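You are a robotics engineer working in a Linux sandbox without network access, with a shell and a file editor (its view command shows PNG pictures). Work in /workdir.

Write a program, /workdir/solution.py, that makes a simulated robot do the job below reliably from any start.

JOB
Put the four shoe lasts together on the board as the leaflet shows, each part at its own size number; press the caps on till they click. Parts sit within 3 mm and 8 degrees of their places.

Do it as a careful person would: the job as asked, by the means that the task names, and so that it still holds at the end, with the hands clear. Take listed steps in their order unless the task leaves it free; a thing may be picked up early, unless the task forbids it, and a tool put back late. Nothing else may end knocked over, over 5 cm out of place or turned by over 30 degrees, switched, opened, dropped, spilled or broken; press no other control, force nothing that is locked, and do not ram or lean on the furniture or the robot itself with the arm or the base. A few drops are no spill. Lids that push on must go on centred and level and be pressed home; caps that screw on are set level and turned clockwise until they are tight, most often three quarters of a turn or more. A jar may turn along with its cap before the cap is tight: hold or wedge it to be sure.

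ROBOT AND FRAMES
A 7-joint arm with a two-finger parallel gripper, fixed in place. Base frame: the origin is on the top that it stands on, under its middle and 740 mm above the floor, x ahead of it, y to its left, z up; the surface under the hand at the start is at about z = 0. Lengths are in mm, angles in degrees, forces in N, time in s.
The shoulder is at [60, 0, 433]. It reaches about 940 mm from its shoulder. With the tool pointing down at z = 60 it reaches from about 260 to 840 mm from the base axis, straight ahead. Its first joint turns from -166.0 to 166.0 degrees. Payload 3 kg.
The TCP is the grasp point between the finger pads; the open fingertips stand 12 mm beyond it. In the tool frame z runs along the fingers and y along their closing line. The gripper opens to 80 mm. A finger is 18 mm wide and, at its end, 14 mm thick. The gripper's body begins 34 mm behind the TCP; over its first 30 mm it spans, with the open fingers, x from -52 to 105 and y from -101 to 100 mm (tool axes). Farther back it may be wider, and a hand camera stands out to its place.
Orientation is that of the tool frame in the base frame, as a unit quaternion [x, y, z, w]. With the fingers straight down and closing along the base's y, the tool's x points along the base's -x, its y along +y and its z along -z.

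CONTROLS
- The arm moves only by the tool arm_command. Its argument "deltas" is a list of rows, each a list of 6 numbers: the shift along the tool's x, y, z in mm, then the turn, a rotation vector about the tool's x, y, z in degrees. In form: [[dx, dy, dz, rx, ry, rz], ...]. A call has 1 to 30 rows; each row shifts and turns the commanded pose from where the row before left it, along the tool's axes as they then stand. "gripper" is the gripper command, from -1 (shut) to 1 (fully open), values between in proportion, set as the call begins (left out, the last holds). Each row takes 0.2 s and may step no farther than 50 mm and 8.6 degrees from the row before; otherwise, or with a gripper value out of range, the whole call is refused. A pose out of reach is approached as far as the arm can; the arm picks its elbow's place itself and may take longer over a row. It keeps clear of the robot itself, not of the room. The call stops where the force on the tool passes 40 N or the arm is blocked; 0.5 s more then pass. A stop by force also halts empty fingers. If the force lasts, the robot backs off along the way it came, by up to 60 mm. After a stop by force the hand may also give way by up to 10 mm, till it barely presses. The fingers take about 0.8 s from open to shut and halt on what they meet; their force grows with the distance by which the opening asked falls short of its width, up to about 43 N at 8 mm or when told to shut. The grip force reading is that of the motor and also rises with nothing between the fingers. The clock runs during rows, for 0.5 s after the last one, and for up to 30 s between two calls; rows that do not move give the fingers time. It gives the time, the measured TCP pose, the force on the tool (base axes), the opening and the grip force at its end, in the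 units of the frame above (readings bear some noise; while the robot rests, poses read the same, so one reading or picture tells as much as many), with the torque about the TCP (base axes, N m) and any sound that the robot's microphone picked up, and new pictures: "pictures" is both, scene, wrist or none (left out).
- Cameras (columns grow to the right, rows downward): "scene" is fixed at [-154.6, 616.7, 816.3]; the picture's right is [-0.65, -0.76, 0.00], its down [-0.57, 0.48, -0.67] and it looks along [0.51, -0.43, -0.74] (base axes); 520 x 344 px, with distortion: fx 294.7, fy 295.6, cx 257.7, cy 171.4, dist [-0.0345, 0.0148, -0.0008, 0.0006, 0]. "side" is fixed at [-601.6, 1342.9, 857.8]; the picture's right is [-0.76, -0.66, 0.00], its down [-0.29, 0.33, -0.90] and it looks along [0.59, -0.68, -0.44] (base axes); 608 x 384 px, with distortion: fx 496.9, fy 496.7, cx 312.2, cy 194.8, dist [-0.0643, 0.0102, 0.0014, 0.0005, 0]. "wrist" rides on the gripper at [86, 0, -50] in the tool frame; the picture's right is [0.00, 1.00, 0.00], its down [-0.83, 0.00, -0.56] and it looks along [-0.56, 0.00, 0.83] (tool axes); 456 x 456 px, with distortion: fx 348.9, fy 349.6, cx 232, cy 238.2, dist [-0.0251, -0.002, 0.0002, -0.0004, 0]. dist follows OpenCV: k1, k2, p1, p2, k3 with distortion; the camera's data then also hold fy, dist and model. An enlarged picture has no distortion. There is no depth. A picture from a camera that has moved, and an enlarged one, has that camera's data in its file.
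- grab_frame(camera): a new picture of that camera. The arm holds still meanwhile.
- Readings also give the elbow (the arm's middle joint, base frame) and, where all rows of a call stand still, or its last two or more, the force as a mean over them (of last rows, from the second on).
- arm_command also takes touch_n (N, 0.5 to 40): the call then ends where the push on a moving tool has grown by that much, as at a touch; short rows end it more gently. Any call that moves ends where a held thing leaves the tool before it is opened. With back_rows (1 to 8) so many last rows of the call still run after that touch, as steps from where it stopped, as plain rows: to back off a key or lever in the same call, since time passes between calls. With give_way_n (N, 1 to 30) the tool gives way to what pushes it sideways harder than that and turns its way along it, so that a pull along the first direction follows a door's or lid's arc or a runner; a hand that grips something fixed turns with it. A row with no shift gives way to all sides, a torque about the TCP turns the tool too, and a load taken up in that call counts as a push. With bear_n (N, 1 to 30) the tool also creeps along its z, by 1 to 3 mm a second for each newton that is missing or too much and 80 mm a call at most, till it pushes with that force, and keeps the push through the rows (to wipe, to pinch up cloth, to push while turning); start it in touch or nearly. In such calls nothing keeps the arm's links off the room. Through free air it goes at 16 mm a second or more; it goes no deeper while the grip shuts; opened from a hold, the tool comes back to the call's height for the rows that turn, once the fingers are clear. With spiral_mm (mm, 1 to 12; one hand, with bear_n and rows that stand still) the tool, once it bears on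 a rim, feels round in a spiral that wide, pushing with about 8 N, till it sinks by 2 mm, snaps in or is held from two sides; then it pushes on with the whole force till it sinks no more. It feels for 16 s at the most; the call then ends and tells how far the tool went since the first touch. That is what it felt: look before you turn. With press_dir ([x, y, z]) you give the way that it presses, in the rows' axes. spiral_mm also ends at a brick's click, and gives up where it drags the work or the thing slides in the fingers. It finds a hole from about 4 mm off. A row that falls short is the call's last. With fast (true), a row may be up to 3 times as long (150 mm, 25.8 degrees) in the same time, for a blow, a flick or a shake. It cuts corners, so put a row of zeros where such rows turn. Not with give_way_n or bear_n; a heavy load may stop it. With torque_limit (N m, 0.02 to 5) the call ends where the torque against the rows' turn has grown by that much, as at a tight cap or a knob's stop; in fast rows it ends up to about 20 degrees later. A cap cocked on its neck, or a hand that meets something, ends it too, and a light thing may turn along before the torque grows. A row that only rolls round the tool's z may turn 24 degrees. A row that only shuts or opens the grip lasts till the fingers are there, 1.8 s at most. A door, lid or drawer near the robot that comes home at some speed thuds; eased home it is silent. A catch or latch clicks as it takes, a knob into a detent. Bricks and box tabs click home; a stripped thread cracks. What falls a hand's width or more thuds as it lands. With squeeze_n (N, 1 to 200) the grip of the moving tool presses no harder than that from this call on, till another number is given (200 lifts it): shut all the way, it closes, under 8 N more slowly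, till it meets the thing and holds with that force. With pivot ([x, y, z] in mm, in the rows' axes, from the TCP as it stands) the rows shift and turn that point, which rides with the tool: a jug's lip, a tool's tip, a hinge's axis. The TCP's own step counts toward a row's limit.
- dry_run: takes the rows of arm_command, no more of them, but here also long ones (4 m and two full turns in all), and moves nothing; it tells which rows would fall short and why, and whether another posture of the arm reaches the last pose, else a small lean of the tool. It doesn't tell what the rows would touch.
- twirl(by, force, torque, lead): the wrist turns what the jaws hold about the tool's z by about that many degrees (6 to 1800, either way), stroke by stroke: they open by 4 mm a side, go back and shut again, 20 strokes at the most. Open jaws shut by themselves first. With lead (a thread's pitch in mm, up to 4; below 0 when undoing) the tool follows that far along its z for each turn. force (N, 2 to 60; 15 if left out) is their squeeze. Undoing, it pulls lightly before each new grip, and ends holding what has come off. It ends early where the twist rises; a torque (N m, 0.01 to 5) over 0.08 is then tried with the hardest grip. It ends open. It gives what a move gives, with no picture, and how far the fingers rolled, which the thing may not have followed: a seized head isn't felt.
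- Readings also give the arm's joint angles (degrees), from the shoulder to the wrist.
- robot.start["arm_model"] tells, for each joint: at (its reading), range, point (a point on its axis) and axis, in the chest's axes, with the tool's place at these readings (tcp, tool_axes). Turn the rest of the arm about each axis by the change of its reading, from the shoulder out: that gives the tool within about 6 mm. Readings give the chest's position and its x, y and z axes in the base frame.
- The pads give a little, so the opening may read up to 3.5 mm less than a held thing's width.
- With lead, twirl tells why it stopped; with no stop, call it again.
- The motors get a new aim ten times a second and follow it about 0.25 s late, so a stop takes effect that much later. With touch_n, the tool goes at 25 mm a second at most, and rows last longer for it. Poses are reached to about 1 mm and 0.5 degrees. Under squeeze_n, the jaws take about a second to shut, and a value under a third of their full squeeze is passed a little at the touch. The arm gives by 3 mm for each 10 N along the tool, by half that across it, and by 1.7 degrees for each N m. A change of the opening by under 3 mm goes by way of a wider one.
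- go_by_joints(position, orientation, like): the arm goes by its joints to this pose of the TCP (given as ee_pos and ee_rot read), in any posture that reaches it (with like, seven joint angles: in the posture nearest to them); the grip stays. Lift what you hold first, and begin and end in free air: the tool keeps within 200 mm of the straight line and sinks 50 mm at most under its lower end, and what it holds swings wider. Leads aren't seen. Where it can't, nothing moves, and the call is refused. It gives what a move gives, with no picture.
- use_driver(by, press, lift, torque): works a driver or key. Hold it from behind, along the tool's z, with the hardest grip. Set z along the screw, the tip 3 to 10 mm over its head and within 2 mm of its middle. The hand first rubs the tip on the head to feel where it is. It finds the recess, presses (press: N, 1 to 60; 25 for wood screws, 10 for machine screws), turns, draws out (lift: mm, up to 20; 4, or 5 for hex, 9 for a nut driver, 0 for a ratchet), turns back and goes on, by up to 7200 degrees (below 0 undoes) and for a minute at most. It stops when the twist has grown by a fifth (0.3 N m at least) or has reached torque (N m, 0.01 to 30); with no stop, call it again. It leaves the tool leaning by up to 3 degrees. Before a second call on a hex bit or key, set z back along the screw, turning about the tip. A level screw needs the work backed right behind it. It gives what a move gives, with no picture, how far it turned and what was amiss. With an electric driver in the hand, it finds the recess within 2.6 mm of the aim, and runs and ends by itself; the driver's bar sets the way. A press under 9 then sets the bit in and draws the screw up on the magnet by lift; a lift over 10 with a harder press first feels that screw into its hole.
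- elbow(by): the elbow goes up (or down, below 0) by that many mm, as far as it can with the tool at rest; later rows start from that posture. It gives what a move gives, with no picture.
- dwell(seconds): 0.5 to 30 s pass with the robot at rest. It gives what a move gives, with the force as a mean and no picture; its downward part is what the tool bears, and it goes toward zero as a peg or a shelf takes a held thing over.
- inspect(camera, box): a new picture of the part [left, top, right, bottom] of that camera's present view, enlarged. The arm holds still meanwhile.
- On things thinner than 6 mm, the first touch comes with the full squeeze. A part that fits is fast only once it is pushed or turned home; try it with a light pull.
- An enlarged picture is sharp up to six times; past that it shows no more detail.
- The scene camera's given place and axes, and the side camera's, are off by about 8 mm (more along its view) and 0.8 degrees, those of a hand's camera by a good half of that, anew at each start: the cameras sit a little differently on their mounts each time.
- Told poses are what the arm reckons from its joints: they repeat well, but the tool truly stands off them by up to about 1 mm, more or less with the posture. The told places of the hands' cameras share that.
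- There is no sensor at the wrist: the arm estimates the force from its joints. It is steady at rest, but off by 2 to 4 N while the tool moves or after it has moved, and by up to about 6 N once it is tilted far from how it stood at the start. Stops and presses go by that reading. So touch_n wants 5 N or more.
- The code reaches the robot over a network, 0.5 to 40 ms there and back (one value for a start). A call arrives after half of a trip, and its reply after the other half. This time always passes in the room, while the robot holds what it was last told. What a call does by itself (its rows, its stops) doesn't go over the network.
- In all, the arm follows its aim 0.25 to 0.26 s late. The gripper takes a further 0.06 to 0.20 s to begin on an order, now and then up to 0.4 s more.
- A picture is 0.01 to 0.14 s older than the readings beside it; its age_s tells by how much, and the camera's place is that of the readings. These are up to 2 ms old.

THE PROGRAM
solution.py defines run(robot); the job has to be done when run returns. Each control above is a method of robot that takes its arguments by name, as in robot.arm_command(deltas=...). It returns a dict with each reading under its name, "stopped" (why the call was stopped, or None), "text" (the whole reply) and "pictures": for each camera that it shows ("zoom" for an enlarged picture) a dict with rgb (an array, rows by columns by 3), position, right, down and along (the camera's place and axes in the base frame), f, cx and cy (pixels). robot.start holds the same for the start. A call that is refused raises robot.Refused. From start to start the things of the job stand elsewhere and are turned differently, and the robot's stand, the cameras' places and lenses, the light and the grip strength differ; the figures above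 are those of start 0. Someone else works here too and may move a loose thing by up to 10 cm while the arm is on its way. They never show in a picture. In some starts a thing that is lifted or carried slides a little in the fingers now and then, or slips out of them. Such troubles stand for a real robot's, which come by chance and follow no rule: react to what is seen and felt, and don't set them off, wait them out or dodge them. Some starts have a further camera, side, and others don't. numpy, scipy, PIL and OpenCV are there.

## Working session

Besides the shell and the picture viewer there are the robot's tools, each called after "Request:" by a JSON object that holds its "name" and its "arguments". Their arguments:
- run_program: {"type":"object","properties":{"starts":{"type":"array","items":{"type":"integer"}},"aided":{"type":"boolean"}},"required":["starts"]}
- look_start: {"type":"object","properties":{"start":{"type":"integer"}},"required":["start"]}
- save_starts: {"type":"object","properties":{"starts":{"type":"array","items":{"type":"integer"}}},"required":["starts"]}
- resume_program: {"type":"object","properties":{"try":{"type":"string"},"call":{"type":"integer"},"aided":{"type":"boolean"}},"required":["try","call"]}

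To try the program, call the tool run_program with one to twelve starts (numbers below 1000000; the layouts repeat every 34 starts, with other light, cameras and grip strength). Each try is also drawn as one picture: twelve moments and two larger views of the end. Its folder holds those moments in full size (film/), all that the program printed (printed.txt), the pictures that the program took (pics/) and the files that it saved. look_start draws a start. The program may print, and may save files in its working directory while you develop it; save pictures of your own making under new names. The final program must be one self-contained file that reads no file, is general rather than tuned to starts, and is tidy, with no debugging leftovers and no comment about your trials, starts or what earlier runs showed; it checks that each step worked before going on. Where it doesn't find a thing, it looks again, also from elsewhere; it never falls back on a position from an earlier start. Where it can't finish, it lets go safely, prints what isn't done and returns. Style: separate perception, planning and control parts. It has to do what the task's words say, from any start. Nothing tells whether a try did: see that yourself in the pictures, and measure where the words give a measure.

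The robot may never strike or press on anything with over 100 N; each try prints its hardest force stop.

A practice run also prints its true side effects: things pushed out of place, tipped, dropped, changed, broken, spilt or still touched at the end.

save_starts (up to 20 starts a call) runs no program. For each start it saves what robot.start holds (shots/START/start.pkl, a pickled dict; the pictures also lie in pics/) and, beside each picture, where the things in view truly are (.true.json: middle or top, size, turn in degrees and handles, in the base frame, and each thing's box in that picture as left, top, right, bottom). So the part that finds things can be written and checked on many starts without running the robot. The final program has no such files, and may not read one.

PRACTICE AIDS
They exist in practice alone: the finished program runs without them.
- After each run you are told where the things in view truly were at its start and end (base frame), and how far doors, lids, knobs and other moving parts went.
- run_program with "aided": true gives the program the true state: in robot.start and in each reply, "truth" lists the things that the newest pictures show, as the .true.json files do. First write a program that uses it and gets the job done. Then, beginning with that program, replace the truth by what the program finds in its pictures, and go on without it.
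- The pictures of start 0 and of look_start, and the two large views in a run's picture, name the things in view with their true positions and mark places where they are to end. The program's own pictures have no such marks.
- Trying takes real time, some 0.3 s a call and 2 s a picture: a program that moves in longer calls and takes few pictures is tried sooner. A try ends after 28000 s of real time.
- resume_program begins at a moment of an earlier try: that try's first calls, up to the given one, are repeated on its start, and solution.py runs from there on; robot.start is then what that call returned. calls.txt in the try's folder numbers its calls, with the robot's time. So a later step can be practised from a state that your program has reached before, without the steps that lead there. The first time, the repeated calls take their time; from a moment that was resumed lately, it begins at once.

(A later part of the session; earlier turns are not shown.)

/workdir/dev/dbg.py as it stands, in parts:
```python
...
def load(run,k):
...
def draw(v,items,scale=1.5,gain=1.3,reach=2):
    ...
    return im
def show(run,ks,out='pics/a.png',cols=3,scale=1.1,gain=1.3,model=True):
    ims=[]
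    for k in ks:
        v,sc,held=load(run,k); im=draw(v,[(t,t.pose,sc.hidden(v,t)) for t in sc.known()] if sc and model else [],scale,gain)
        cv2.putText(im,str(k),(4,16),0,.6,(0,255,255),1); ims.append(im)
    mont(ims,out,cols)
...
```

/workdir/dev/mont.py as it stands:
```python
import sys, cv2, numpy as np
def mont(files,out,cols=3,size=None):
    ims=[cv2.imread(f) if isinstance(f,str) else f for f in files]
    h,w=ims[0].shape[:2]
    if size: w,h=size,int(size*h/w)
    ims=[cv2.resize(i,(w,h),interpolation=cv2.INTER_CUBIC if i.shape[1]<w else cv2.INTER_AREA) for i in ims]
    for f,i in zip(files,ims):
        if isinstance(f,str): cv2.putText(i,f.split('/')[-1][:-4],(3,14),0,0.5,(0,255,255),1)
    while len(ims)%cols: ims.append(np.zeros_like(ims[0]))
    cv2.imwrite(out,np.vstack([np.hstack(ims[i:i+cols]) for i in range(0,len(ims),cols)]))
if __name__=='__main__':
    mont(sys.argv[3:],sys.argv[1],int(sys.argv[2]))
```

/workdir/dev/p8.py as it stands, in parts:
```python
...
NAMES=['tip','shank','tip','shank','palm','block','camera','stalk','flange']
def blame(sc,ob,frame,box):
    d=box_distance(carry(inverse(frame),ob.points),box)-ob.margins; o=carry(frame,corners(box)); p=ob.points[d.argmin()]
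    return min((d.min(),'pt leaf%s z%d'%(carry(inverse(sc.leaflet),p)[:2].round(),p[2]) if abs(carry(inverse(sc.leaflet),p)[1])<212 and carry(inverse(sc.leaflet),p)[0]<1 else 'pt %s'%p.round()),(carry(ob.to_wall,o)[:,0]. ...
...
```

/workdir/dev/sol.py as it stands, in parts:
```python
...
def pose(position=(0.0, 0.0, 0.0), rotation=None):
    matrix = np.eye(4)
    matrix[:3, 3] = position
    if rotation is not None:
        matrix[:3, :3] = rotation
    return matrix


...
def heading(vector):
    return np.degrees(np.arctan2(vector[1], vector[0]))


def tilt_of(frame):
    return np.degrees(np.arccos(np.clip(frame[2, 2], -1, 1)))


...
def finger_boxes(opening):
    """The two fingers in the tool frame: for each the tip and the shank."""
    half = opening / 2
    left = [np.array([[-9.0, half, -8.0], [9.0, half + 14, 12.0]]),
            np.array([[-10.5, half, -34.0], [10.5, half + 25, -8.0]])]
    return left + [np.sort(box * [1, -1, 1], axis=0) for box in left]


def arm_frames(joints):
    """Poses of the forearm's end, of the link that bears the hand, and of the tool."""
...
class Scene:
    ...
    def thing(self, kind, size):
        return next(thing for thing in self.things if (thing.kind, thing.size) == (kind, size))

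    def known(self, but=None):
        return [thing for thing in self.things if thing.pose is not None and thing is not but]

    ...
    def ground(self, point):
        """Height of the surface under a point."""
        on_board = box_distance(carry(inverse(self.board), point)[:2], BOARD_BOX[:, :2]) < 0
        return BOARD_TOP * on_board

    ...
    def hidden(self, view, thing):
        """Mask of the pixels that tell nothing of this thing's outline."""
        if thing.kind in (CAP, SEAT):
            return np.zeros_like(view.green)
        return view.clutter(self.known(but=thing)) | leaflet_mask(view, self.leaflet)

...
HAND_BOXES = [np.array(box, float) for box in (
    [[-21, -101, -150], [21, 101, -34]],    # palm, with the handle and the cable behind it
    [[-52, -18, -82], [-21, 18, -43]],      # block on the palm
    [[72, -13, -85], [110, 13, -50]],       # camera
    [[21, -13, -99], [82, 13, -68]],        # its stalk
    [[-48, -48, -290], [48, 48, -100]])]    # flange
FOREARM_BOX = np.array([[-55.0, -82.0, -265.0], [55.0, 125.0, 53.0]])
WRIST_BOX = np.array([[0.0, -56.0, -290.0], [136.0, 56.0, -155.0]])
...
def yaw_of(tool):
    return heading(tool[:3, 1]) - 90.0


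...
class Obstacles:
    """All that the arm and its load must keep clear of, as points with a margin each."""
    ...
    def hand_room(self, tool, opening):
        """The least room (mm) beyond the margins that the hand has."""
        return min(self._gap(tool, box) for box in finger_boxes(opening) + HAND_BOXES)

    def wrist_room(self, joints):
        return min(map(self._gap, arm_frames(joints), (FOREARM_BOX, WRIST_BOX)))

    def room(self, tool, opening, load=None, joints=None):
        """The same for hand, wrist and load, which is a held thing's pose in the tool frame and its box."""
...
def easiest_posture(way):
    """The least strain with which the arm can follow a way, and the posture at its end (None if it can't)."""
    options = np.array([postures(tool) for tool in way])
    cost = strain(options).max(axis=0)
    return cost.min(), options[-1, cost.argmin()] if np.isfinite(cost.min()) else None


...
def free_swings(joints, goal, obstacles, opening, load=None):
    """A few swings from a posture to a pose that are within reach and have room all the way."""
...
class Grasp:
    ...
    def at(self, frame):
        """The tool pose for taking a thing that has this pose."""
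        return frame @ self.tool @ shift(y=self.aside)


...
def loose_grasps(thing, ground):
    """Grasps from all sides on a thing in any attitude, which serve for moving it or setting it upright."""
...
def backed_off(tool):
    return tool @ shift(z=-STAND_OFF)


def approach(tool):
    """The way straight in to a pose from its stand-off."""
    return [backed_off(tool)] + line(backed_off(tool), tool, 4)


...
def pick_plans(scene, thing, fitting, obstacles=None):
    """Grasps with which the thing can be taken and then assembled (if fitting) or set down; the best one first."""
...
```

Request:
{"name": "run_program", "arguments": {"starts": [2,18,27,7,22,29]}}

```text
start 2: the program ran to its end; ended at 429 s after 362 calls; force stops 0; side effects: none; picture: runs/018_start2/film.png
truly, at the start (base frame, mm): heel block middle [451.0, -171.0, 30.0], turned -165.0 degrees; last forepart middle [91.0, 523.0, 25.0], turned -174.0 degrees; heel block middle [-131.0, 394.0, 32.0], turned -111.0 degrees; last forepart middle [571.0, 31.0, 27.0], turned 164.0 degrees; heel block middle [587.0, 173.0, 33.0], turned -64.0 degrees; last forepart middle [-44.0, 628.0, 28.0], turned 12.0 degrees; heel block middle [2.0, 373.0, 35.0], turned -42.0 degrees; last forepart middle [372.0, 26.0, 30.0], turned -62.0 degrees; size cap middle [123.0, 751.0, 6.0], turned 110.0 degrees; size cap middle [491.0, 144.0, 6.0], turned -126.0 degrees; size cap middle [691.0, 139.0, 6.0], turned -75.0 degrees; size cap middle [-20.0, 458.0, 6.0], turned -84.0 degrees; leaflet middle [406.0, 407.0, 133.0], turned -45.0 degrees
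truly, at the end (base frame, mm): heel block middle [156.0, 394.0, 44.0], turned -45.0 degrees; last forepart middle [107.0, 348.0, 39.0], turned -46.0 degrees; heel block middle [223.0, 330.0, 46.0], turned -45.0 degrees; last forepart middle [170.0, 281.0, 41.0], turned -45.0 degrees; heel block middle [290.0, 267.0, 47.0], turned -45.0 degrees; last forepart middle [233.0, 212.0, 42.0], turned -45.0 degrees; heel block middle [357.0, 204.0, 49.0], turned -45.0 degrees; last forepart middle [296.0, 144.0, 44.0], turned -45.0 degrees; size cap middle [160.0, 397.0, 75.0], turned 95.0 degrees; size cap middle [227.0, 334.0, 78.0], turned -32.0 degrees; size cap middle [295.0, 272.0, 81.0], turned 171.0 degrees; size cap middle [362.0, 209.0, 84.0], turned 141.0 degrees; leaflet middle [406.0, 407.0, 133.0], turned -45.0 degrees
All four lasts are together.

start 18: the program crashed; ended at 584 s after 486 calls; force stops 0; side effects: none; picture: runs/018_start18/film.png
truly, at the start (base frame, mm): heel block middle [300.0, -593.0, 30.0], turned 98.0 degrees; last forepart middle [342.0, 276.0, 25.0], turned 26.0 degrees; heel block middle [220.0, 237.0, 32.0], turned 20.0 degrees; last forepart middle [196.0, -339.0, 27.0], turned 69.0 degrees; heel block middle [406.0, -348.0, 33.0], turned -68.0 degrees; last forepart middle [614.0, 253.0, 28.0], turned 78.0 degrees; heel block middle [216.0, 386.0, 35.0], turned 157.0 degrees; last forepart middle [472.0, -446.0, 30.0], turned 111.0 degrees; size cap middle [156.0, 74.0, 6.0], turned -70.0 degrees; size cap middle [299.0, -331.0, 6.0], turned -124.0 degrees; size cap middle [62.0, -359.0, 6.0], turned 58.0 degrees; leaflet middle [577.0, -95.0, 133.0], turned -89.0 degrees
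truly, at the end (base frame, mm): heel block middle [389.0, 68.0, 44.0], turned -90.0 degrees; last forepart middle [323.0, 70.0, 39.0], turned -90.0 degrees; heel block middle [390.0, -24.0, 46.0], turned -90.0 degrees; last forepart middle [317.0, -23.0, 41.0], turned -90.0 degrees; heel block middle [393.0, -116.0, 47.0], turned -90.0 degrees; last forepart middle [314.0, -116.0, 42.0], turned -90.0 degrees; heel block middle [396.0, -208.0, 49.0], turned -90.0 degrees; last forepart middle [311.0, -206.0, 44.0], turned -90.0 degrees; size cap middle [156.0, 74.0, 6.0], turned -70.0 degrees; size cap middle [396.0, -24.0, 78.0], turned 5.0 degrees; size cap middle [400.0, -116.0, 81.0], turned 69.0 degrees; size cap middle [403.0, -208.0, 84.0], turned -29.0 degrees
forepart 27: it does not sit at its place
cap 21: no grasp reaches it
  return _methods._mean(a, axis=axis, dtype=dtype,
  ret = ret.dtype.type(ret / rcount)
Traceback (most recent call last):
  File "solution.py", line 1887, in run
    job.work()
    ~~~~~~~~^^
  File "solution.py", line 1879, in work
    self.attempt(self.advance, due)
    ~~~~~~~~~~~~^^^^^^^^^^^^^^^^^^^
  File "solution.py", line 1858, in attempt
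    action(*arguments)
    ~~~~~~^^^^^^^^^^^^
  File "solution.py", line 1817, in advance
    return self.search(self.current)
           ~~~~~~~~~~~^^^^^^^^^^^^^^
  File "solution.py", line 1592, in search
    self.scene.identify(list(itertools.islice(self.looks_at(lead, 290, sides), 3)), lead)
    ~~~~~~~~~~~~~~~~~~~^^^^^^^^^^^^^^^^^^^^^^^^^^^^^^^^^^^^^^^^^^^^^^^^^^^^^^^^^^^^^^^^^^
  File "solution.py", line 951, in identify
    match = self.cap_near(views, cap, point)
  File "solution.py", line 970, in cap_near
    flat = shift(*np.median(places, axis=0)[:2], self.ground(point))
                  ~~~~~~~~~~~~~~~~~~~~~~~~~^^^^
IndexError: invalid index to scalar variable.

start 27: the program ran to its end; ended at 544 s after 442 calls; force stops 0; side effects: none; picture: runs/018_start27/film.png
truly, at the start (base frame, mm): heel block middle [388.0, -410.0, 30.0], turned 62.0 degrees; last forepart middle [420.0, 424.0, 25.0], turned 162.0 degrees; heel block middle [142.0, 449.0, 32.0], turned 44.0 degrees; last forepart middle [365.0, -243.0, 27.0], turned -34.0 degrees; heel block middle [259.0, -131.0, 33.0], turned 102.0 degrees; last forepart middle [272.0, 511.0, 28.0], turned 15.0 degrees; heel block middle [295.0, 644.0, 35.0], turned 156.0 degrees; last forepart middle [137.0, -207.0, 30.0], turned -167.0 degrees; size cap middle [487.0, 446.0, 6.0], turned 107.0 degrees; size cap middle [277.0, -323.0, 6.0], turned -46.0 degrees; size cap middle [483.0, -136.0, 6.0], turned 1.0 degrees; size cap middle [564.0, 480.0, 6.0], turned -88.0 degrees; leaflet middle [590.0, 132.0, 133.0], turned -90.0 degrees
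truly, at the end (base frame, mm): heel block middle [388.0, 268.0, 44.0], turned -92.0 degrees; last forepart middle [321.0, 270.0, 39.0], turned -90.0 degrees; heel block middle [390.0, 176.0, 46.0], turned -90.0 degrees; last forepart middle [317.0, 178.0, 41.0], turned -91.0 degrees; heel block middle [393.0, 84.0, 47.0], turned -90.0 degrees; last forepart middle [315.0, 85.0, 42.0], turned -90.0 degrees; heel block middle [396.0, -8.0, 49.0], turned -90.0 degrees; last forepart middle [310.0, -7.0, 44.0], turned -90.0 degrees; size cap middle [393.0, 268.0, 75.0], turned -74.0 degrees; size cap middle [396.0, 176.0, 78.0], turned -106.0 degrees; size cap middle [400.0, 84.0, 81.0], turned -91.0 degrees; size cap middle [403.0, -8.0, 84.0], turned -46.0 degrees; leaflet middle [590.0, 132.0, 133.0], turned -90.0 degrees
heel 21: the arm stopped: stopped in row 5: the held thing left the tool; the commanded pose is now the measured one
heel 23: the arm stopped: stopped in row 11: the held thing left the tool; the commanded pose is now the measured one
forepart 25: the arm stopped: stopped in row 5: the held thing left the tool; the commanded pose is now the measured one
forepart 27: the arm stopped: out of reach
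All four lasts are together.

start 7: the program ran to its end; ended at 611 s after 492 calls; force stops 0; side effects: none; picture: runs/018_start7/film.png
truly, at the start (base frame, mm): heel block middle [172.0, -301.0, 30.0], turned -120.0 degrees; last forepart middle [262.0, 331.0, 25.0], turned 152.0 degrees; heel block middle [579.0, 245.0, 32.0], turned -41.0 degrees; last forepart middle [468.0, -337.0, 27.0], turned 142.0 degrees; heel block middle [367.0, -451.0, 33.0], turned 102.0 degrees; last forepart middle [372.0, 463.0, 28.0], turned -105.0 degrees; heel block middle [128.0, 282.0, 35.0], turned 121.0 degrees; last forepart middle [403.0, -215.0, 30.0], turned -82.0 degrees; size cap middle [98.0, 363.0, 6.0], turned 31.0 degrees; size cap middle [268.0, -233.0, 6.0], turned -114.0 degrees; size cap middle [331.0, -390.0, 6.0], turned 41.0 degrees; size cap middle [159.0, 117.0, 6.0], turned 39.0 degrees
truly, at the end (base frame, mm): heel block middle [388.0, 168.0, 44.0], turned -90.0 degrees; last forepart middle [322.0, 169.0, 39.0], turned -90.0 degrees; heel block middle [391.0, 76.0, 46.0], turned -90.0 degrees; last forepart middle [319.0, 76.0, 41.0], turned -90.0 degrees; heel block middle [394.0, -16.0, 47.0], turned -90.0 degrees; last forepart middle [315.0, -14.0, 42.0], turned -90.0 degrees; heel block middle [397.0, -108.0, 49.0], turned -90.0 degrees; last forepart middle [312.0, -106.0, 44.0], turned -90.0 degrees; size cap middle [393.0, 168.0, 75.0], turned -16.0 degrees; size cap middle [397.0, 76.0, 78.0], turned 146.0 degrees; size cap middle [400.0, -16.0, 81.0], turned 51.0 degrees; size cap middle [159.0, 117.0, 6.0], turned 39.0 degrees; leaflet middle [587.0, -47.0, 133.0], turned -92.0 degrees
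heel 21: the arm stopped: stopped in row 5: the held thing left the tool; the commanded pose is now the measured one
heel 25: the arm stopped: stopped in row 5: the held thing left the tool; the commanded pose is now the measured one
cap 21: it is not between the fingers
cap 27: it is not between the fingers
cap 27: it is not between the fingers
cap 27: it is not between the fingers
cap 27: it is not between the fingers
cap 27: it is not between the fingers
cap 27: it is not between the fingers
Not done: cap 27

start 22: the program ran to its end; ended at 764 s after 610 calls; force stops 1, the hardest at 40 N; side effects: none; picture: runs/018_start22/film.png
truly, at the start (base frame, mm): heel block middle [205.0, -243.0, 30.0], turned 45.0 degrees; last forepart middle [293.0, 314.0, 25.0], turned 159.0 degrees; heel block middle [440.0, 425.0, 32.0], turned -29.0 degrees; last forepart middle [621.0, -317.0, 27.0], turned 22.0 degrees; heel block middle [440.0, -489.0, 33.0], turned -4.0 degrees; last forepart middle [208.0, 507.0, 28.0], turned 159.0 degrees; heel block middle [104.0, 405.0, 35.0], turned 50.0 degrees; last forepart middle [378.0, -230.0, 30.0], turned -89.0 degrees; size cap middle [177.0, 250.0, 6.0], turned 37.0 degrees; size cap middle [527.0, -219.0, 6.0], turned -71.0 degrees; size cap middle [521.0, -259.0, 6.0], turned 174.0 degrees; size cap middle [531.0, 506.0, 6.0], turned -56.0 degrees; leaflet middle [568.0, 61.0, 133.0], turned -88.0 degrees
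truly, at the end (base frame, mm): heel block middle [388.0, 168.0, 44.0], turned -90.0 degrees; last forepart middle [322.0, 170.0, 39.0], turned -90.0 degrees; heel block middle [390.0, 76.0, 46.0], turned -90.0 degrees; last forepart middle [317.0, 76.0, 41.0], turned -89.0 degrees; heel block middle [393.0, -16.0, 47.0], turned -90.0 degrees; last forepart middle [314.0, -15.0, 42.0], turned -89.0 degrees; heel block middle [396.0, -108.0, 49.0], turned -90.0 degrees; last forepart middle [310.0, -107.0, 44.0], turned -89.0 degrees; size cap middle [394.0, 168.0, 75.0], turned -52.0 degrees; size cap middle [396.0, 76.0, 78.0], turned -170.0 degrees; size cap middle [400.0, -16.0, 81.0], turned 134.0 degrees; size cap middle [403.0, -108.0, 84.0], turned 145.0 degrees; leaflet middle [568.0, 61.0, 133.0], turned -88.0 degrees
heel 25: the arm stopped: stopped in row 2: the held thing left the tool; the commanded pose is now the measured one
heel 25: the arm stopped: stopped in row 3: the arm was blocked (forearm on something outside); the commanded pose is now the measured one
heel 25: something is in the way
heel 25: it is not between the fingers
heel 25: something is in the way
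forepart 21: the arm stopped: stopped in row 5: the held thing left the tool; the commanded pose is now the measured one
forepart 25: the arm stopped: stopped in row 5: the held thing left the tool; the commanded pose is now the measured one
forepart 21: it has shifted in the fingers
forepart 23: the arm stopped: the held thing left the tool; the commanded pose is now the measured one
All four lasts are together.

start 29: the program ran to its end; ended at 466 s after 427 calls; force stops 0; side effects: none; picture: runs/018_start29/film.png
truly, at the start (base frame, mm): heel block middle [144.0, -374.0, 30.0], turned 20.0 degrees; last forepart middle [447.0, 298.0, 25.0], turned 91.0 degrees; heel block middle [152.0, 315.0, 32.0], turned 132.0 degrees; last forepart middle [262.0, -481.0, 27.0], turned -134.0 degrees; heel block middle [336.0, -311.0, 33.0], turned 74.0 degrees; last forepart middle [410.0, 419.0, 28.0], turned 88.0 degrees; heel block middle [289.0, 346.0, 35.0], turned 148.0 degrees; last forepart middle [294.0, -228.0, 30.0], turned -86.0 degrees; size cap middle [518.0, 358.0, 6.0], turned -66.0 degrees; size cap middle [588.0, -272.0, 6.0], turned -45.0 degrees; size cap middle [465.0, -279.0, 6.0], turned 144.0 degrees; size cap middle [367.0, 257.0, 6.0], turned 99.0 degrees
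truly, at the end (base frame, mm): heel block middle [388.0, 168.0, 44.0], turned -91.0 degrees; last forepart middle [322.0, 170.0, 39.0], turned -90.0 degrees; heel block middle [391.0, 76.0, 46.0], turned -90.0 degrees; last forepart middle [318.0, 77.0, 41.0], turned -89.0 degrees; heel block middle [394.0, -16.0, 47.0], turned -90.0 degrees; last forepart middle [315.0, -15.0, 42.0], turned -90.0 degrees; heel block middle [397.0, -108.0, 49.0], turned -90.0 degrees; last forepart middle [311.0, -107.0, 44.0], turned -90.0 degrees; size cap middle [393.0, 168.0, 75.0], turned 162.0 degrees; size cap middle [397.0, 76.0, 78.0], turned -91.0 degrees; size cap middle [400.0, -16.0, 81.0], turned -132.0 degrees; size cap middle [404.0, -108.0, 84.0], turned 165.0 degrees; leaflet middle [586.0, 4.0, 133.0], turned -92.0 degrees
cap 25: it is not between the fingers
All four lasts are together.
```

```bash
cd /workdir && grep -v '^  \[' runs/018_start7/log.txt | grep -v '^  follow' | sed -n '/take cap 21/,$p' | cut -c1-190 | grep -v -E '^ (width|in hand|seat|pressed|confirm)' | head -60; echo; grep -v '^  \[' runs/018_start18/log.txt | tail -14 | cut -c1-200
```

```text
take cap 21 [ 97.11 361.97  -0.  ] tilt 0.00 cost 0.00 lean 0.00 t 471.10
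 hover [-0.1   0.21 -0.   -0.   -0.    0.  ] 0.96 1.00 [106.1  21.3 -11.2 155.4  47.2   5.2  58.8]
 at grasp [0. 0. 0. 0. 0. 0.] 0.00 1.00 [ 0.35 -0.2  -0.14  0.1   0.21 -0.15]
TROUBLE cap 21: it is not between the fingers
take cap 23 [ 267.97 -232.75   -0.  ] tilt 0.00 cost 0.00 lean 0.00 t 483.30
 hover [ 0.58  0.27 -0.    0.   -0.    0.  ] 0.94 1.00 [ -49.1   17.4   -3.4  167.   -16.2   -4.7 -136.3]
 at grasp [ 0.11  0.26 -0.   -0.   -0.    0.  ] 0.79 1.00 [ 0.14  0.6   0.27 -0.27  0.08  0.02]
 relax [ 59.4   0.6 -46.2 166.9  -0.1  11.3  13.8] [393.41  76.08 186.85]
take cap 25 [ 330.65 -390.36   -0.  ] tilt 0.00 cost 0.00 lean 0.00 t 508.00
 hover [ 0.37 -0.06 -0.   -0.   -0.    0.  ] 0.96 1.00 [-45.3  27.8  -7.4 138.9  15.5  14.1 -56.8]
 at grasp [-0.4  -0.15 -0.    0.    0.    0.  ] 0.91 1.00 [ 0.18  0.86  0.11  0.11  0.3  -0.36]
take cap 21 [ 15.69 336.39  -0.  ] tilt 0.00 cost 0.00 lean 0.00 t 530.00
 hover [-0.13  0.39 -0.    0.   -0.    0.  ] 0.96 1.00 [ 97.8  18.5  -2.2 162.8  -9.3  -1.4  54.9]
 at grasp [ 0.39  0.08 -0.   -0.    0.    0.  ] 0.77 1.00 [-1.18 -0.32  0.18 -0.26  0.15 -0.07]
take cap 27 [158.57 115.36   0.  ] tilt 0.00 cost 2.88 lean 38.00 t 550.80
 hover [-0.04  0.26 -0.   -0.    0.   -0.  ] 0.96 1.00 [ 24.6  20.4   3.2 162.8  28.6  34.8  -0.9]
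 at grasp [0. 0. 0. 0. 0. 0.] 0.00 1.00 [ 0.07  0.62  0.15 -0.24 -0.25 -0.02]
TROUBLE cap 27: it is not between the fingers
take cap 27 [158.17 115.73   0.  ] tilt 0.00 cost 2.88 lean 38.00 t 560.20
 hover [ 0.39 -0.26 -0.   -0.    0.   -0.  ] 0.96 1.00 [ 24.7  20.4   3.1 162.8  28.1  34.9  -0.9]
 at grasp [0. 0. 0. 0. 0. 0.] 0.00 1.00 [-0.51  0.54 -0.17 -0.27 -0.24  0.01]
TROUBLE cap 27: it is not between the fingers
take cap 27 [158.65 115.46   0.  ] tilt 0.00 cost 2.88 lean 38.00 t 569.40
 hover [-0.16 -0.18 -0.   -0.    0.   -0.  ] 0.94 1.00 [ 24.5  20.3   3.2 162.8  28.3  35.   -0.7]
 at grasp [0. 0. 0. 0. 0. 0.] 0.00 1.00 [-0.   -0.39  0.12  0.05 -0.22 -0.35]
TROUBLE cap 27: it is not between the fingers
take cap 27 [158.52 115.49  -0.  ] tilt 0.00 cost 2.88 lean 38.00 t 578.50
 hover [ 0.04  0.33 -0.   -0.    0.    0.  ] 0.94 1.00 [ 26.1  20.3   2.  162.8  29.6  35.   -1.6]
 at grasp [0. 0. 0. 0. 0. 0.] 0.00 1.00 [-0.3  -0.38 -0.14  0.14  0.05 -0.31]
TROUBLE cap 27: it is not between the fingers
take cap 27 [158.68 115.56  -0.  ] tilt 0.00 cost 2.88 lean 38.00 t 587.70
 hover [-0.07 -0.13 -0.   -0.    0.   -0.  ] 0.96 1.00 [ 27.2  20.3   1.1 162.7  30.1  35.2  -2. ]
 at grasp [0. 0. 0. 0. 0. 0.] 0.00 1.00 [-0.82  0.11 -0.04 -0.12  0.06  0.12]
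TROUBLE cap 27: it is not between the fingers
take cap 27 [158.54 115.44  -0.  ] tilt 0.00 cost 2.88 lean 38.00 t 596.80
 hover [ 0.2  0.1 -0.  -0.   0.   0. ] 0.97 1.00 [ 27.5  20.3   1.2 162.8  29.4  34.8  -1.4]
 at grasp [0. 0. 0. 0. 0. 0.] 0.00 1.00 [ 0.08  1.35  0.25 -0.14  0.02  0.08]
TROUBLE cap 27: it is not between the fingers

 DRY [  48.9  -13.5    1.2  162.8    0.6   30.9 -180.4] 43 [144.92 150.6  193.96] all short: row 21, 22 (row 21: the arm would meet the robot's body; short by 11.0 mm and 0.0 degrees; no clear posture
 DRY [  48.9  -13.5    1.2  162.8    0.6   30.9 -180.4] 43 [144.92 150.6  193.96] all short: row 21, 22 (row 21: the arm would meet the robot's body; short by 11.0 mm and 0.0 degrees; no clear posture
 DRY [  48.9  -13.5    1.2  162.8    0.6   30.9 -180.4] 5 [171.54 149.67 193.96] fall short: row 3, 4, 5 (row 3: the arm would meet the robot's body; short by 24.0 mm and 4.0 degrees; no clear posture
 DRY [  48.9  -13.5    1.2  162.8    0.6   30.9 -180.4] 8 [171.54 149.67 193.96] fall short: row 6, 7, 8 (row 6: the arm would meet the robot's body; short by 22.0 mm and 0.0 degrees; no clear posture
 DRY [  48.9  -13.5    1.2  162.8    0.6   30.9 -180.4] 5 [216.04 121.85 193.96] would fall short: row 3, 4, 5 (row 3: the arm would meet the robot's body; short by 25.0 mm and 2.0 degrees; another po
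 DRY [  48.9  -13.5    1.2  162.8    0.6   30.9 -180.4] 7 [216.04 121.85 193.96] would fall short: row 5, 6, 7 (row 5: joint 4 at its end (1 is at the shoulder); short by 30.0 mm and 0.0 degrees; anot
 DRY [  48.9  -13.5    1.2  162.8    0.6   30.9 -180.4] 5 [228.54  98.33 193.96] would fall short: row 3, 4, 5 (row 3: joint 4, 7 at its end (1 is at the shoulder); short by 22.0 mm and 3.0 degrees; a
 DRY [  48.9  -13.5    1.2  162.8    0.6   30.9 -180.4] 8 [228.54  98.33 193.96] would fall short: row 6, 7, 8 (row 6: joint 4, 7 at its end (1 is at the shoulder); short by 7.0 mm and 0.0 degrees; an
 DRY [  48.9  -13.5    1.2  162.8    0.6   30.9 -180.4] 5 [196.24 139.68 193.96] would fall short: row 3, 4, 5 (row 3: the arm would meet the robot's body; short by 18.0 mm and 1.0 degrees; another po
 DRY [  48.9  -13.5    1.2  162.8    0.6   30.9 -180.4] 6 [196.24 139.68 193.96] would fall short: row 4, 5, 6 (row 4: joint 4 at its end (1 is at the shoulder); short by 29.0 mm and 0.0 degrees; anot
 DRY [  48.9  -13.5    1.2  162.8    0.6   30.9 -180.4] 7 [232.24  71.94 193.96]  4, 5, 6, 7 (row 4: joint 4, 7 at its end (1 is at the shoulder); short by 12.0 mm and 2.0 degrees; no clear posture re
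 DRY [  48.9  -13.5    1.2  162.8    0.6   30.9 -180.4] 11 [232.24  71.94 193.96] t: row 10, 11 (row 10: joint 4 at its end (1 is at the shoulder); short by 34.0 mm and 0.0 degrees; no clear posture r
 DRY [  48.9  -13.5    1.2  162.8    0.6   30.9 -180.4] 5 [171.54 149.67 193.96] fall short: row 3, 4, 5 (row 3: the arm would meet the robot's body; short by 24.0 mm and 4.0 degrees; no clear posture
 DRY [  48.9  -13.5    1.2  162.8    0.6   30.9 -180.4] 8 [171.54 149.67 193.96] fall short: row 6, 7, 8 (row 6: the arm would meet the robot's body; short by 22.0 mm and 0.0 degrees; no clear posture
```

```bash
cd /workdir && grep -n -B14 -A8 'does not sit' runs/018_start18/log.txt | cut -c1-170; echo ------; grep -B6 -A3 'out of reach' runs/018_start27/log.txt | cut -c1-260
```

```text
247-  [swing 1.5 1.5]
248-  [swing 1.6 1.5]
249-  [view 82 t=379.3]
250-  follow heel 27 [ 3.04  1.58 -0.    0.    0.    0.29] 0.89 0.43
251-  follow forepart 27 [ 1.67  1.39 -0.    0.   -0.    0.07] 0.92 0.69
252- confirm forepart 27 False [-1.22 -0.5  -0.    0.   -0.   -2.54] 3.18
253-  [view 83 t=382.5]
254-  follow heel 27 [-0.23  1.15  0.    0.   -0.    0.32] 0.94 0.47
255-  follow forepart 27 [-1.26  0.15 -0.   -0.   -0.   -0.3 ] 0.94 0.69
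256- confirm forepart 27 False [-2.26 -1.2  -0.    0.   -0.   -2.84] 4.55
257-  [view 84 t=387.9]
258-  follow heel 27 [-1.18 -2.14  0.    0.   -0.   -1.32] 0.98 0.67
259-  follow forepart 27 [ 0.38 -0.77 -0.    0.   -0.    0.25] 0.97 0.72
260- confirm forepart 27 False [-0.73 -0.87 -0.    0.   -0.   -2.59] 3.41
261:TROUBLE forepart 27: it does not sit at its place
262-  [view 85 t=388.9]
263-  [view 86 t=392.1]
264-search forepart 27 [ 304.57 -204.01   43.85] False [ 302.04 -203.5    25.  ]
265-  [view 87 t=393.5]
266-  [view 88 t=397.1]
267- relax [ -12.1   -6.4  -42.9  164.8  -13.1   20.5 -112.4] [ 276.15 -275.25  214.21]
268-  [swing 1.4 1.3]
269-  [swing 1.3 1.3]
------
  [view 72 t=339.4]
  [view 73 t=343.0]
  [view 74 t=349.2]
 identify forepart 25 [0.95 0.56] 1.50 [262.55 557.39  -0.97]
 STOP [151.5, -233.7, 130.9] [1.1, 0.6, 0.8] 79.40 shoulder); short by 11.0 mm and 2.0 degrees)
joints allow a turn about
TROUBLE forepart 27: the arm stopped: out of reach
  [view 75 t=359.5]
 DRY [ -80.7   10.9   26.2  174.6   49.6   -6.3 -204.5] 3 [ 142.53 -231.64   30.65] would fall short: row 1 (row 1: joint 4, 7 at its end (1 is at the shoulder); short by 11.0 mm and 3.0 degrees; another posture of the arm reaches the last pose)
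 DRY [ -80.7   10.9   26.2  174.6   49.6   -6.3 -204.5] 7 [ 142.53 -231.64   30.65] would fall short: row 5 (row 5: joint 4, 7 at its end (1 is at the shoulder); short by 11.0 mm and 0.0 degrees; another posture of the arm reaches the last pose)
```

```bash
cd /workdir && grep -n 'view' runs/018_start7/log.txt | awk -F'[ =\\]]+' '{print $3,$5}' | awk '$2>471 && $2<480 || $2>550 && $2<558'; sed -n 228,246p runs/018_start18/log.txt | cut -c1-170; sed -n 270,300p runs/018_start18/log.txt | grep -v '^  \['| cut -c1-170;  grep -n -A12 'cap 21' runs/018_start18/log.txt | grep -v DRY | tail -20 | cut -c1-200; grep -c DRY runs/018_start18/log.txt; grep -B30 'no grasp reaches' runs/018_start18/log.txt | grep DRY | tail -12 | cut -c1-300
```

```text
102 471.1
103 477.0
104 478.3
117 550.8
118 556.6
119 557.9
  follow heel 27 [-0.93 -2.87 -0.    0.    0.   -0.36] 0.97 0.51
  [view 76 t=354.2]
  [view 77 t=355.2]
  [view 78 t=356.1]
  [view 79 t=357.2]
 in hand [ 0.04 -0.01  0.01  0.01  0.01 -0.01] 0.96 0.23 52.20
 entry [ 0.44 -0.27 -7.79  0.08  0.04  0.09] [0.9, 0.0, -1.6] askew [-0.   -0.33  0.    0.   -0.   -0.42]
  [view 80 t=359.8]
 in hand [  6.26  -0.13   2.45  -0.2  -19.84   0.07] 0.72 0.16 52.20
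 STOP [337.6, -203.7, 49.5] [-0.3, -0.8, -0.4] 51.80 stopped in row 1: the force on the tool changed by as much as was aske
 down [  4.24  -4.61   6.76  -0.85 -20.34  -0.85] [-0.3, -0.8, -0.4]
 STOP [336.3, -206.0, 48.1] [1.5, 0.7, -1.5] 51.80 stopped in row 3: the force on the tool changed by as much as was aske
 down [  1.34  -2.19   8.4   -0.41 -11.51  -0.57] [1.5, 0.7, -1.5]
  [view 81 t=367.7]
  follow heel 27 [ 0.05 -0.59 -0.    0.    0.   -0.64] 0.98 0.43
  follow forepart 27 [ 0.17 -0.62  0.    0.    0.   -2.61] 0.91 0.72
 confirm forepart 27 False [ 0.12 -0.51  0.    0.    0.   -2.61] 2.96
 relax [-122.3   33.    58.9  158.8  -92.    19.6 -156.1] [ 322.1 -205.6  146.7]
  [swing 1.5 1.5]
 identify forepart 27 [0.89] 1.60 [ 358.08 -208.65   12.94]
 relax [-59.2  -7.9  35.9 167.2  13.3  19.5 104. ] [ 359.9  -154.59  214.01]
take forepart 27 [ 358.39 -208.16   14.  ] tilt 0.00 cost 2.00 lean 0.00 t 417.60
 hover [-0.54 -1.33 -0.    0.    0.    0.46] 0.91 0.70 [ -55.9   11.1   12.5  163.6  -24.8    5.9 -196.4]
 at grasp [0. 0. 0. 0. 0. 0.] 0.00 0.00 [ 0.13 -0.29 -0.1   0.23  0.17  0.27]
 width 51.40 52.61 29.60
 relax [-141.9   37.1   90.9  160.5  -65.6   41.7 -169.9] [ 335.7 -206.1  213.6]
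 in hand [ 0.65 -0.93 -0.12  0.08 -0.31  0.58] 0.91 0.38 51.40
 in hand [ 0.04 -0.05 -0.    0.12 -0.01  0.03] 0.92 0.36 51.40
  follow heel 27 [-0.52 -0.71  0.    0.    0.    0.5 ] 0.97 0.48
 in hand [ 0.03  0.   -0.01  0.06  0.01 -0.01] 0.92 0.30 51.40
 entry [-0.08  0.37 -7.38 -0.26  0.37 -0.06] [0.7, 0.0, -0.9] askew [-0.01 -0.98  0.    0.   -0.   -1.27]
 in hand [  6.92  -0.12   0.45  -0.13 -13.54   0.11] 0.83 0.14 51.40
 STOP [335.2, -206.6, 49.1] [0.9, -0.3, -1.2] 51.40 stopped in row 3: the force on the tool changed by as much as was aske
 down [ 3.28 -1.74  3.23  0.05 -8.01  0.2 ] [0.9, -0.3, -1.2]
 STOP [336.4, -207.1, 49.4] [0.5, -0.9, -1.8] 51.40 stopped in row 2: the force on the tool changed by as much as was aske
 down [ 1.39 -1.44  3.98 -0.14 -6.74  0.45] [0.5, -0.9, -1.8]
378:search cap 21 [ 132.93 -413.62    0.  ] False []
379- relax [-39.9 -12.4 -40.8 150.7  -9.9  54.4   8. ] [ 123.49 -359.33  287.25]
380-  [swing 1.3 1.3]
381-  [swing 1.3 1.3]
382-  [view 119 t=564.7]
383:search cap 21 [-150.   -363.73    0.  ] False []
384-  [view 120 t=570.7]
385:search cap 21 [  27.01 -187.11    0.  ] False []
386- relax [ -66.1  -26.2  -41.6  169.1  -30.6   35.4 -158.9] [   5.45 -312.47  262.99]
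387-  [swing 1.4 1.3]
388-  [swing 1.2 1.2]
389-  [view 121 t=575.6]
390:search cap 21 [ 182.13 -145.55    0.  ] False []
391-  [view 122 t=577.8]
392:search cap 21 [250.   0.   0.] False []
393-  [view 123 t=580.0]
394:search cap 21 [182.13 145.55   0.  ] False [155.57  74.64   5.5 ]
395- relax [  11.8  -28.2   47.2  168.7   35.2   36.7 -204.1] [263.13 242.87 263.7 ]
396-  [swing 1.5 1.3]
397-  [swing 1.3 1.4]
35
```

```bash
cd /workdir && cat > dev/d2.py <<'E'
import sys; sys.path.insert(0,'dev')
from dbg import *
ims=[]
for a in sys.argv[1:]:
    run,k=a.split(':'); v,sc,held=load(run,int(k))
    im=draw(v,[(t,t.pose,sc.hidden(v,t)) for t in sc.known()] if sc else [],1.1,1.3); cv2.putText(im,a,(4,16),0,.6,(0,255,255),1); ims.append(im)
mont(ims,'pics/a.png',3)
E
python dev/d2.py 018_start7:102 018_start7:103 018_start7:117 018_start7:118 018_start18:79 018_start18:80; grep -n -B3 'not between' runs/018_start29/log.txt runs/018_start22/log.txt | cut -c1-150
```

```text
runs/018_start29/log.txt-277- hover [ 0.82 -1.1  -0.   -0.   -0.   -0.  ] 0.96 1.00 [ -3.9  32.3 -24.6 133.9  38.5  20.5   7.8]
runs/018_start29/log.txt-278-  [view 104 t=340.8]
runs/018_start29/log.txt-279- at grasp [0. 0. 0. 0. 0. 0.] 0.00 1.00 [ 0.28 -0.14  0.23 -0.23  0.25  0.13]
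runs/018_start29/log.txt:280:TROUBLE cap 25: it is not between the fingers
--
runs/018_start22/log.txt-151- hover [-1.36 -0.02 -0.77 -0.01 -0.11  0.03] 0.89 0.93 [-13.2  47.9 -12.6 121.8 108.7 -27.6 -34.2]
runs/018_start22/log.txt-152-  [view 48 t=266.9]
runs/018_start22/log.txt-153- at grasp [-4.43  0.02 -2.12  0.68  6.11 -1.34] 0.38 0.59 [-0.17  0.1  -0.35  0.24  0.09  0.14]
runs/018_start22/log.txt:154:TROUBLE heel 25: it is not between the fingers
```

View /workdir/pics/a.png

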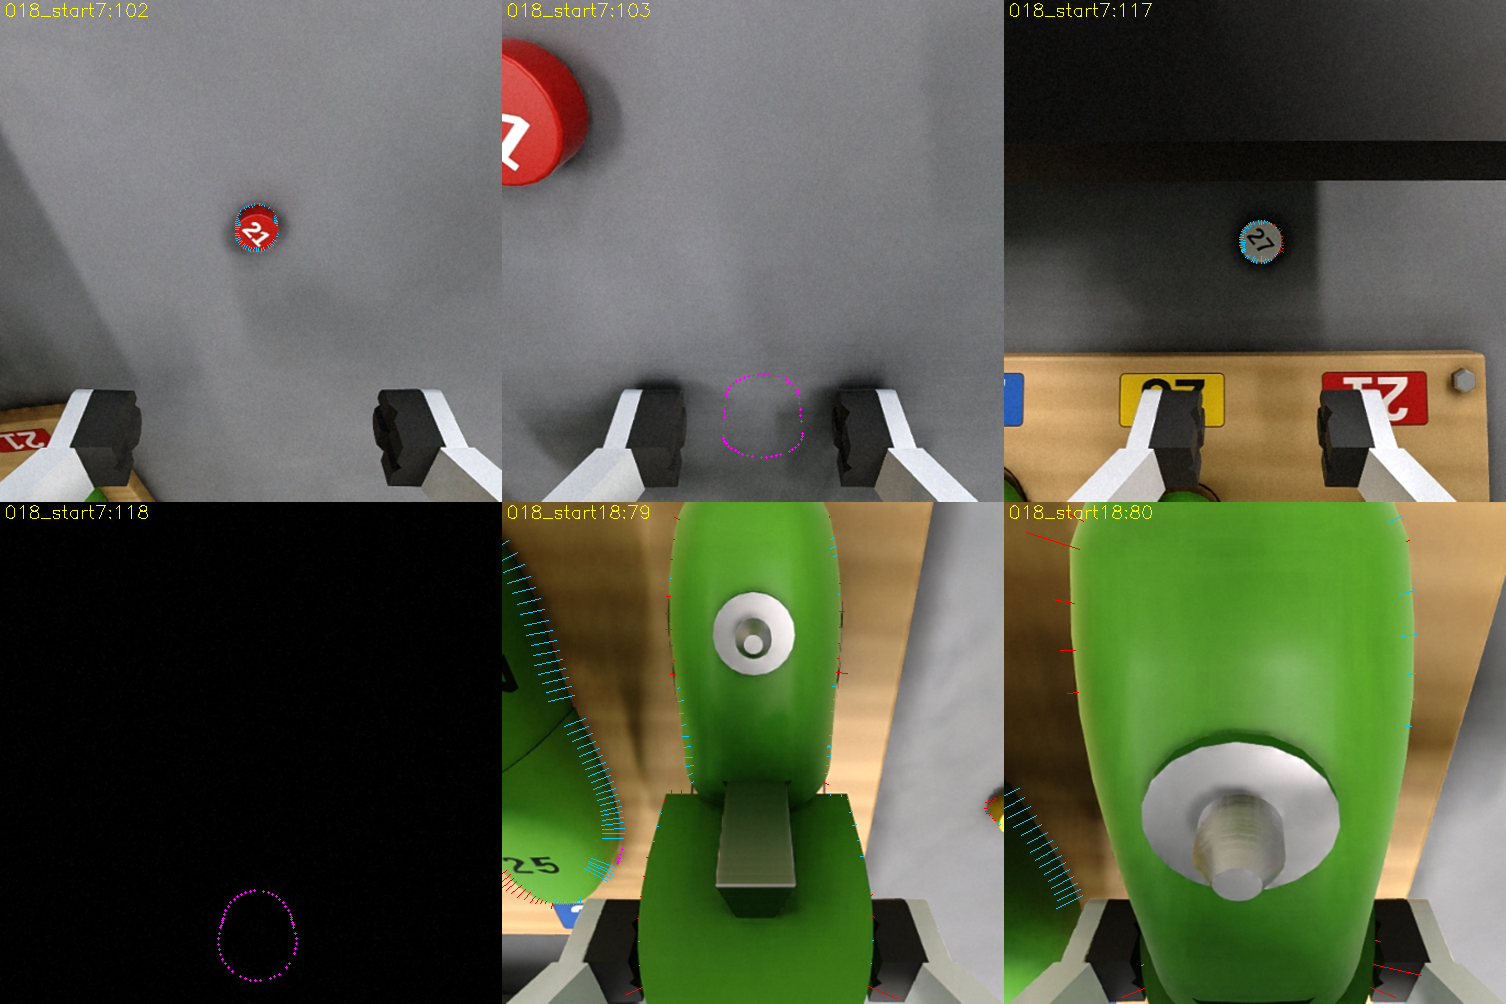

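```bash
cd /workdir && grep -n -B6 -A4 'no grasp reaches' runs/018_start18/log.txt | cut -c1-200; cat > dev/d3.py <<'E'
import sys; sys.path.insert(0,'dev')
from dbg import *
from p8fn import blame, NAMES
run,k,kind,size=sys.argv[1],int(sys.argv[2]),sys.argv[3],int(sys.argv[4])
v,sc,held=load(run,k); th=sc.thing(kind,size); print(th.pose[:3,3],tilt_of(th.pose), sc.board[:3,3],heading(sc.board[:,0]))
ob=Obstacles(sc,without=[th]); R=[]
for g in loose_grasps(th,sc.ground(th.centre)):
    tool=g.at(th.pose); way=approach(tool)
    hr=min(ob.hand_room(w,g.opening) for w in way)
    c,j=easiest_posture(way[::2]) if hr>-25 else (np.inf,None)
    R.append((min(hr,ob.wrist_room(j) if j is not None else -99),hr,g,j))
for r,hr,g,j in sorted(R,key=lambda r:-r[0])[:8]:
    tool=g.at(th.pose)
    b=min((blame(sc,ob,w,box),n,k) for k,w in enumerate(approach(tool)) for box,n in zip(finger_boxes(g.opening)+HAND_BOXES,NAMES))
    w=min((blame(sc,ob,f,box),n) for f,box,n in zip(arm_frames(j),(FOREARM_BOX,WRIST_BOX),('forearm','wrist'))) if j is not None else ((0,'unreach'),'')
    print('    cost %.1f yaw %.0f up %.0f roll %.0f aside %.0f | %.1f %s %s k%d | %.1f %s %s'%(g.cost,yaw_of(tool),np.degrees(np.arcsin(tool[2,0])),np.degrees(np.arcsin(tool[2,1])),g.aside,*b[0],b[1],b[2],*w[0],w[1]), j if j is None else j.round())
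for g in itertools.islice(pick_plans(sc,th,False),8):
    tool=g.at(th.pose); o10=Obstacles(sc,margin=10.)
    j0=easiest_posture([v.tool])[1]
    print(round(g.cost,1),round(yaw_of(tool)),round(180-tilt_of(tool)),'swings',len(list(free_swings(j0,backed_off(tool),o10,80.))), 'room', o10.room(backed_off(tool),80.))
E
sed -n '1,6p' dev/p8.py > dev/p8fn.py; k=$(grep -B12 'no grasp reaches' runs/018_start18/log.txt | grep -o 'view [0-9]*' | tail -1 | cut -d' ' -f2); python dev/d3.py 018_start18 $k cap 21
```

```text
351- seat [-1.54  2.36 -0.    0.   -0.   -0.  ] 0.92 1.00
352- pressed [-0.02 -1.27 -1.31 -0.21 -0.27 -0.45] [-3.5, 5.2, 23.2] heard: snap
353-  [view 111 t=539.2]
354-  follow heel 27 [ 1.    2.11 -0.    0.    0.   -0.47] 0.97 0.41
355-  follow cap 27 [ 0.46  0.36 -0.   -0.    0.    0.  ] 0.94 1.00
356- confirm cap 27 True [  0.4    0.12  -0.     0.    -0.   -49.53] 0.41
357:TROUBLE cap 21: no grasp reaches it
358-  [view 112 t=541.5]
359- DRY [ -2.6   6.4 -26.7 156.5  12.9  17.3 -41.2] 14 [166.71  92.34 296.82] all short: row 13, 14 (row 13: the arm would meet the robot's body; short by 3.0 mm and 1.0 degrees; no clear posture rea
360- DRY [ -2.6   6.4 -26.7 156.5  12.9  17.3 -41.2] 17 [166.71  92.34 296.82]  short: row 17 (row 17: joint 4 at its end (1 is at the shoulder); short by 27.0 mm and 0.0 degrees; no clear posture rea
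361- DRY [ -2.6   6.4 -26.7 156.5  12.9  17.3 -41.2] 14 [166.71  92.34 296.82] all short: row 13, 14 (row 13: the arm would meet the robot's body; short by 3.0 mm and 1.0 degrees; no clear posture rea
[155.49  74.44  -0.  ] 0.0 [359.34 -70.71  14.  ] -179.9644454693095
    cost 5.9 yaw -10 up 38 roll 0 aside 25 | -3.5 pt [140. 113. 100.] camera k4 | 3.9 pt [120.  36. 219.] forearm [  2.  44.  19. 164.  32.   9.  -4.]
    cost 6.1 yaw -20 up 44 roll 0 aside 25 | -3.5 board block k4 | 23.0 pt [120. -12. 195.] forearm [-12.  47.  20. 162.  17.  14.   8.]
    cost 6.1 yaw 20 up 44 roll -0 aside -25 | -3.5 board block k4 | 43.3 pt [120.  60. 195.] forearm [ 21.  42.   2. 161.   1.  21.   1.]
    cost 6.1 yaw -10 up 44 roll 0 aside 25 | -3.5 board block k4 | 36.1 pt [120.  12. 195.] forearm [ -4.  45.  17. 162.  14.  16.   8.]
    cost 6.1 yaw 10 up 44 roll -0 aside -25 | -3.5 board block k4 | 41.8 pt [120.  60. 195.] forearm [ 12.  43.   5. 162.   3.  19.   2.]
    cost 6.1 yaw 10 up 44 roll -0 aside 25 | -3.5 board block k4 | 44.2 pt [120.  60. 195.] forearm [ 15.  43.  11. 160.  10.  20.   6.]
    cost 3.1 yaw -20 up 44 roll 0 aside 0 | -3.8 pt [140.  84. 100.] camera k4 | 13.6 pt [120. -12. 195.] forearm [-13.  46.  17. 164.  18.  13.   4.]
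    cost 4.1 yaw -20 up 44 roll 0 aside 0 | -3.8 pt [140.  84. 100.] camera k4 | 13.6 pt [120. -12. 195.] forearm [-13.  46.  17. 164.  18.  13.   4.]
```

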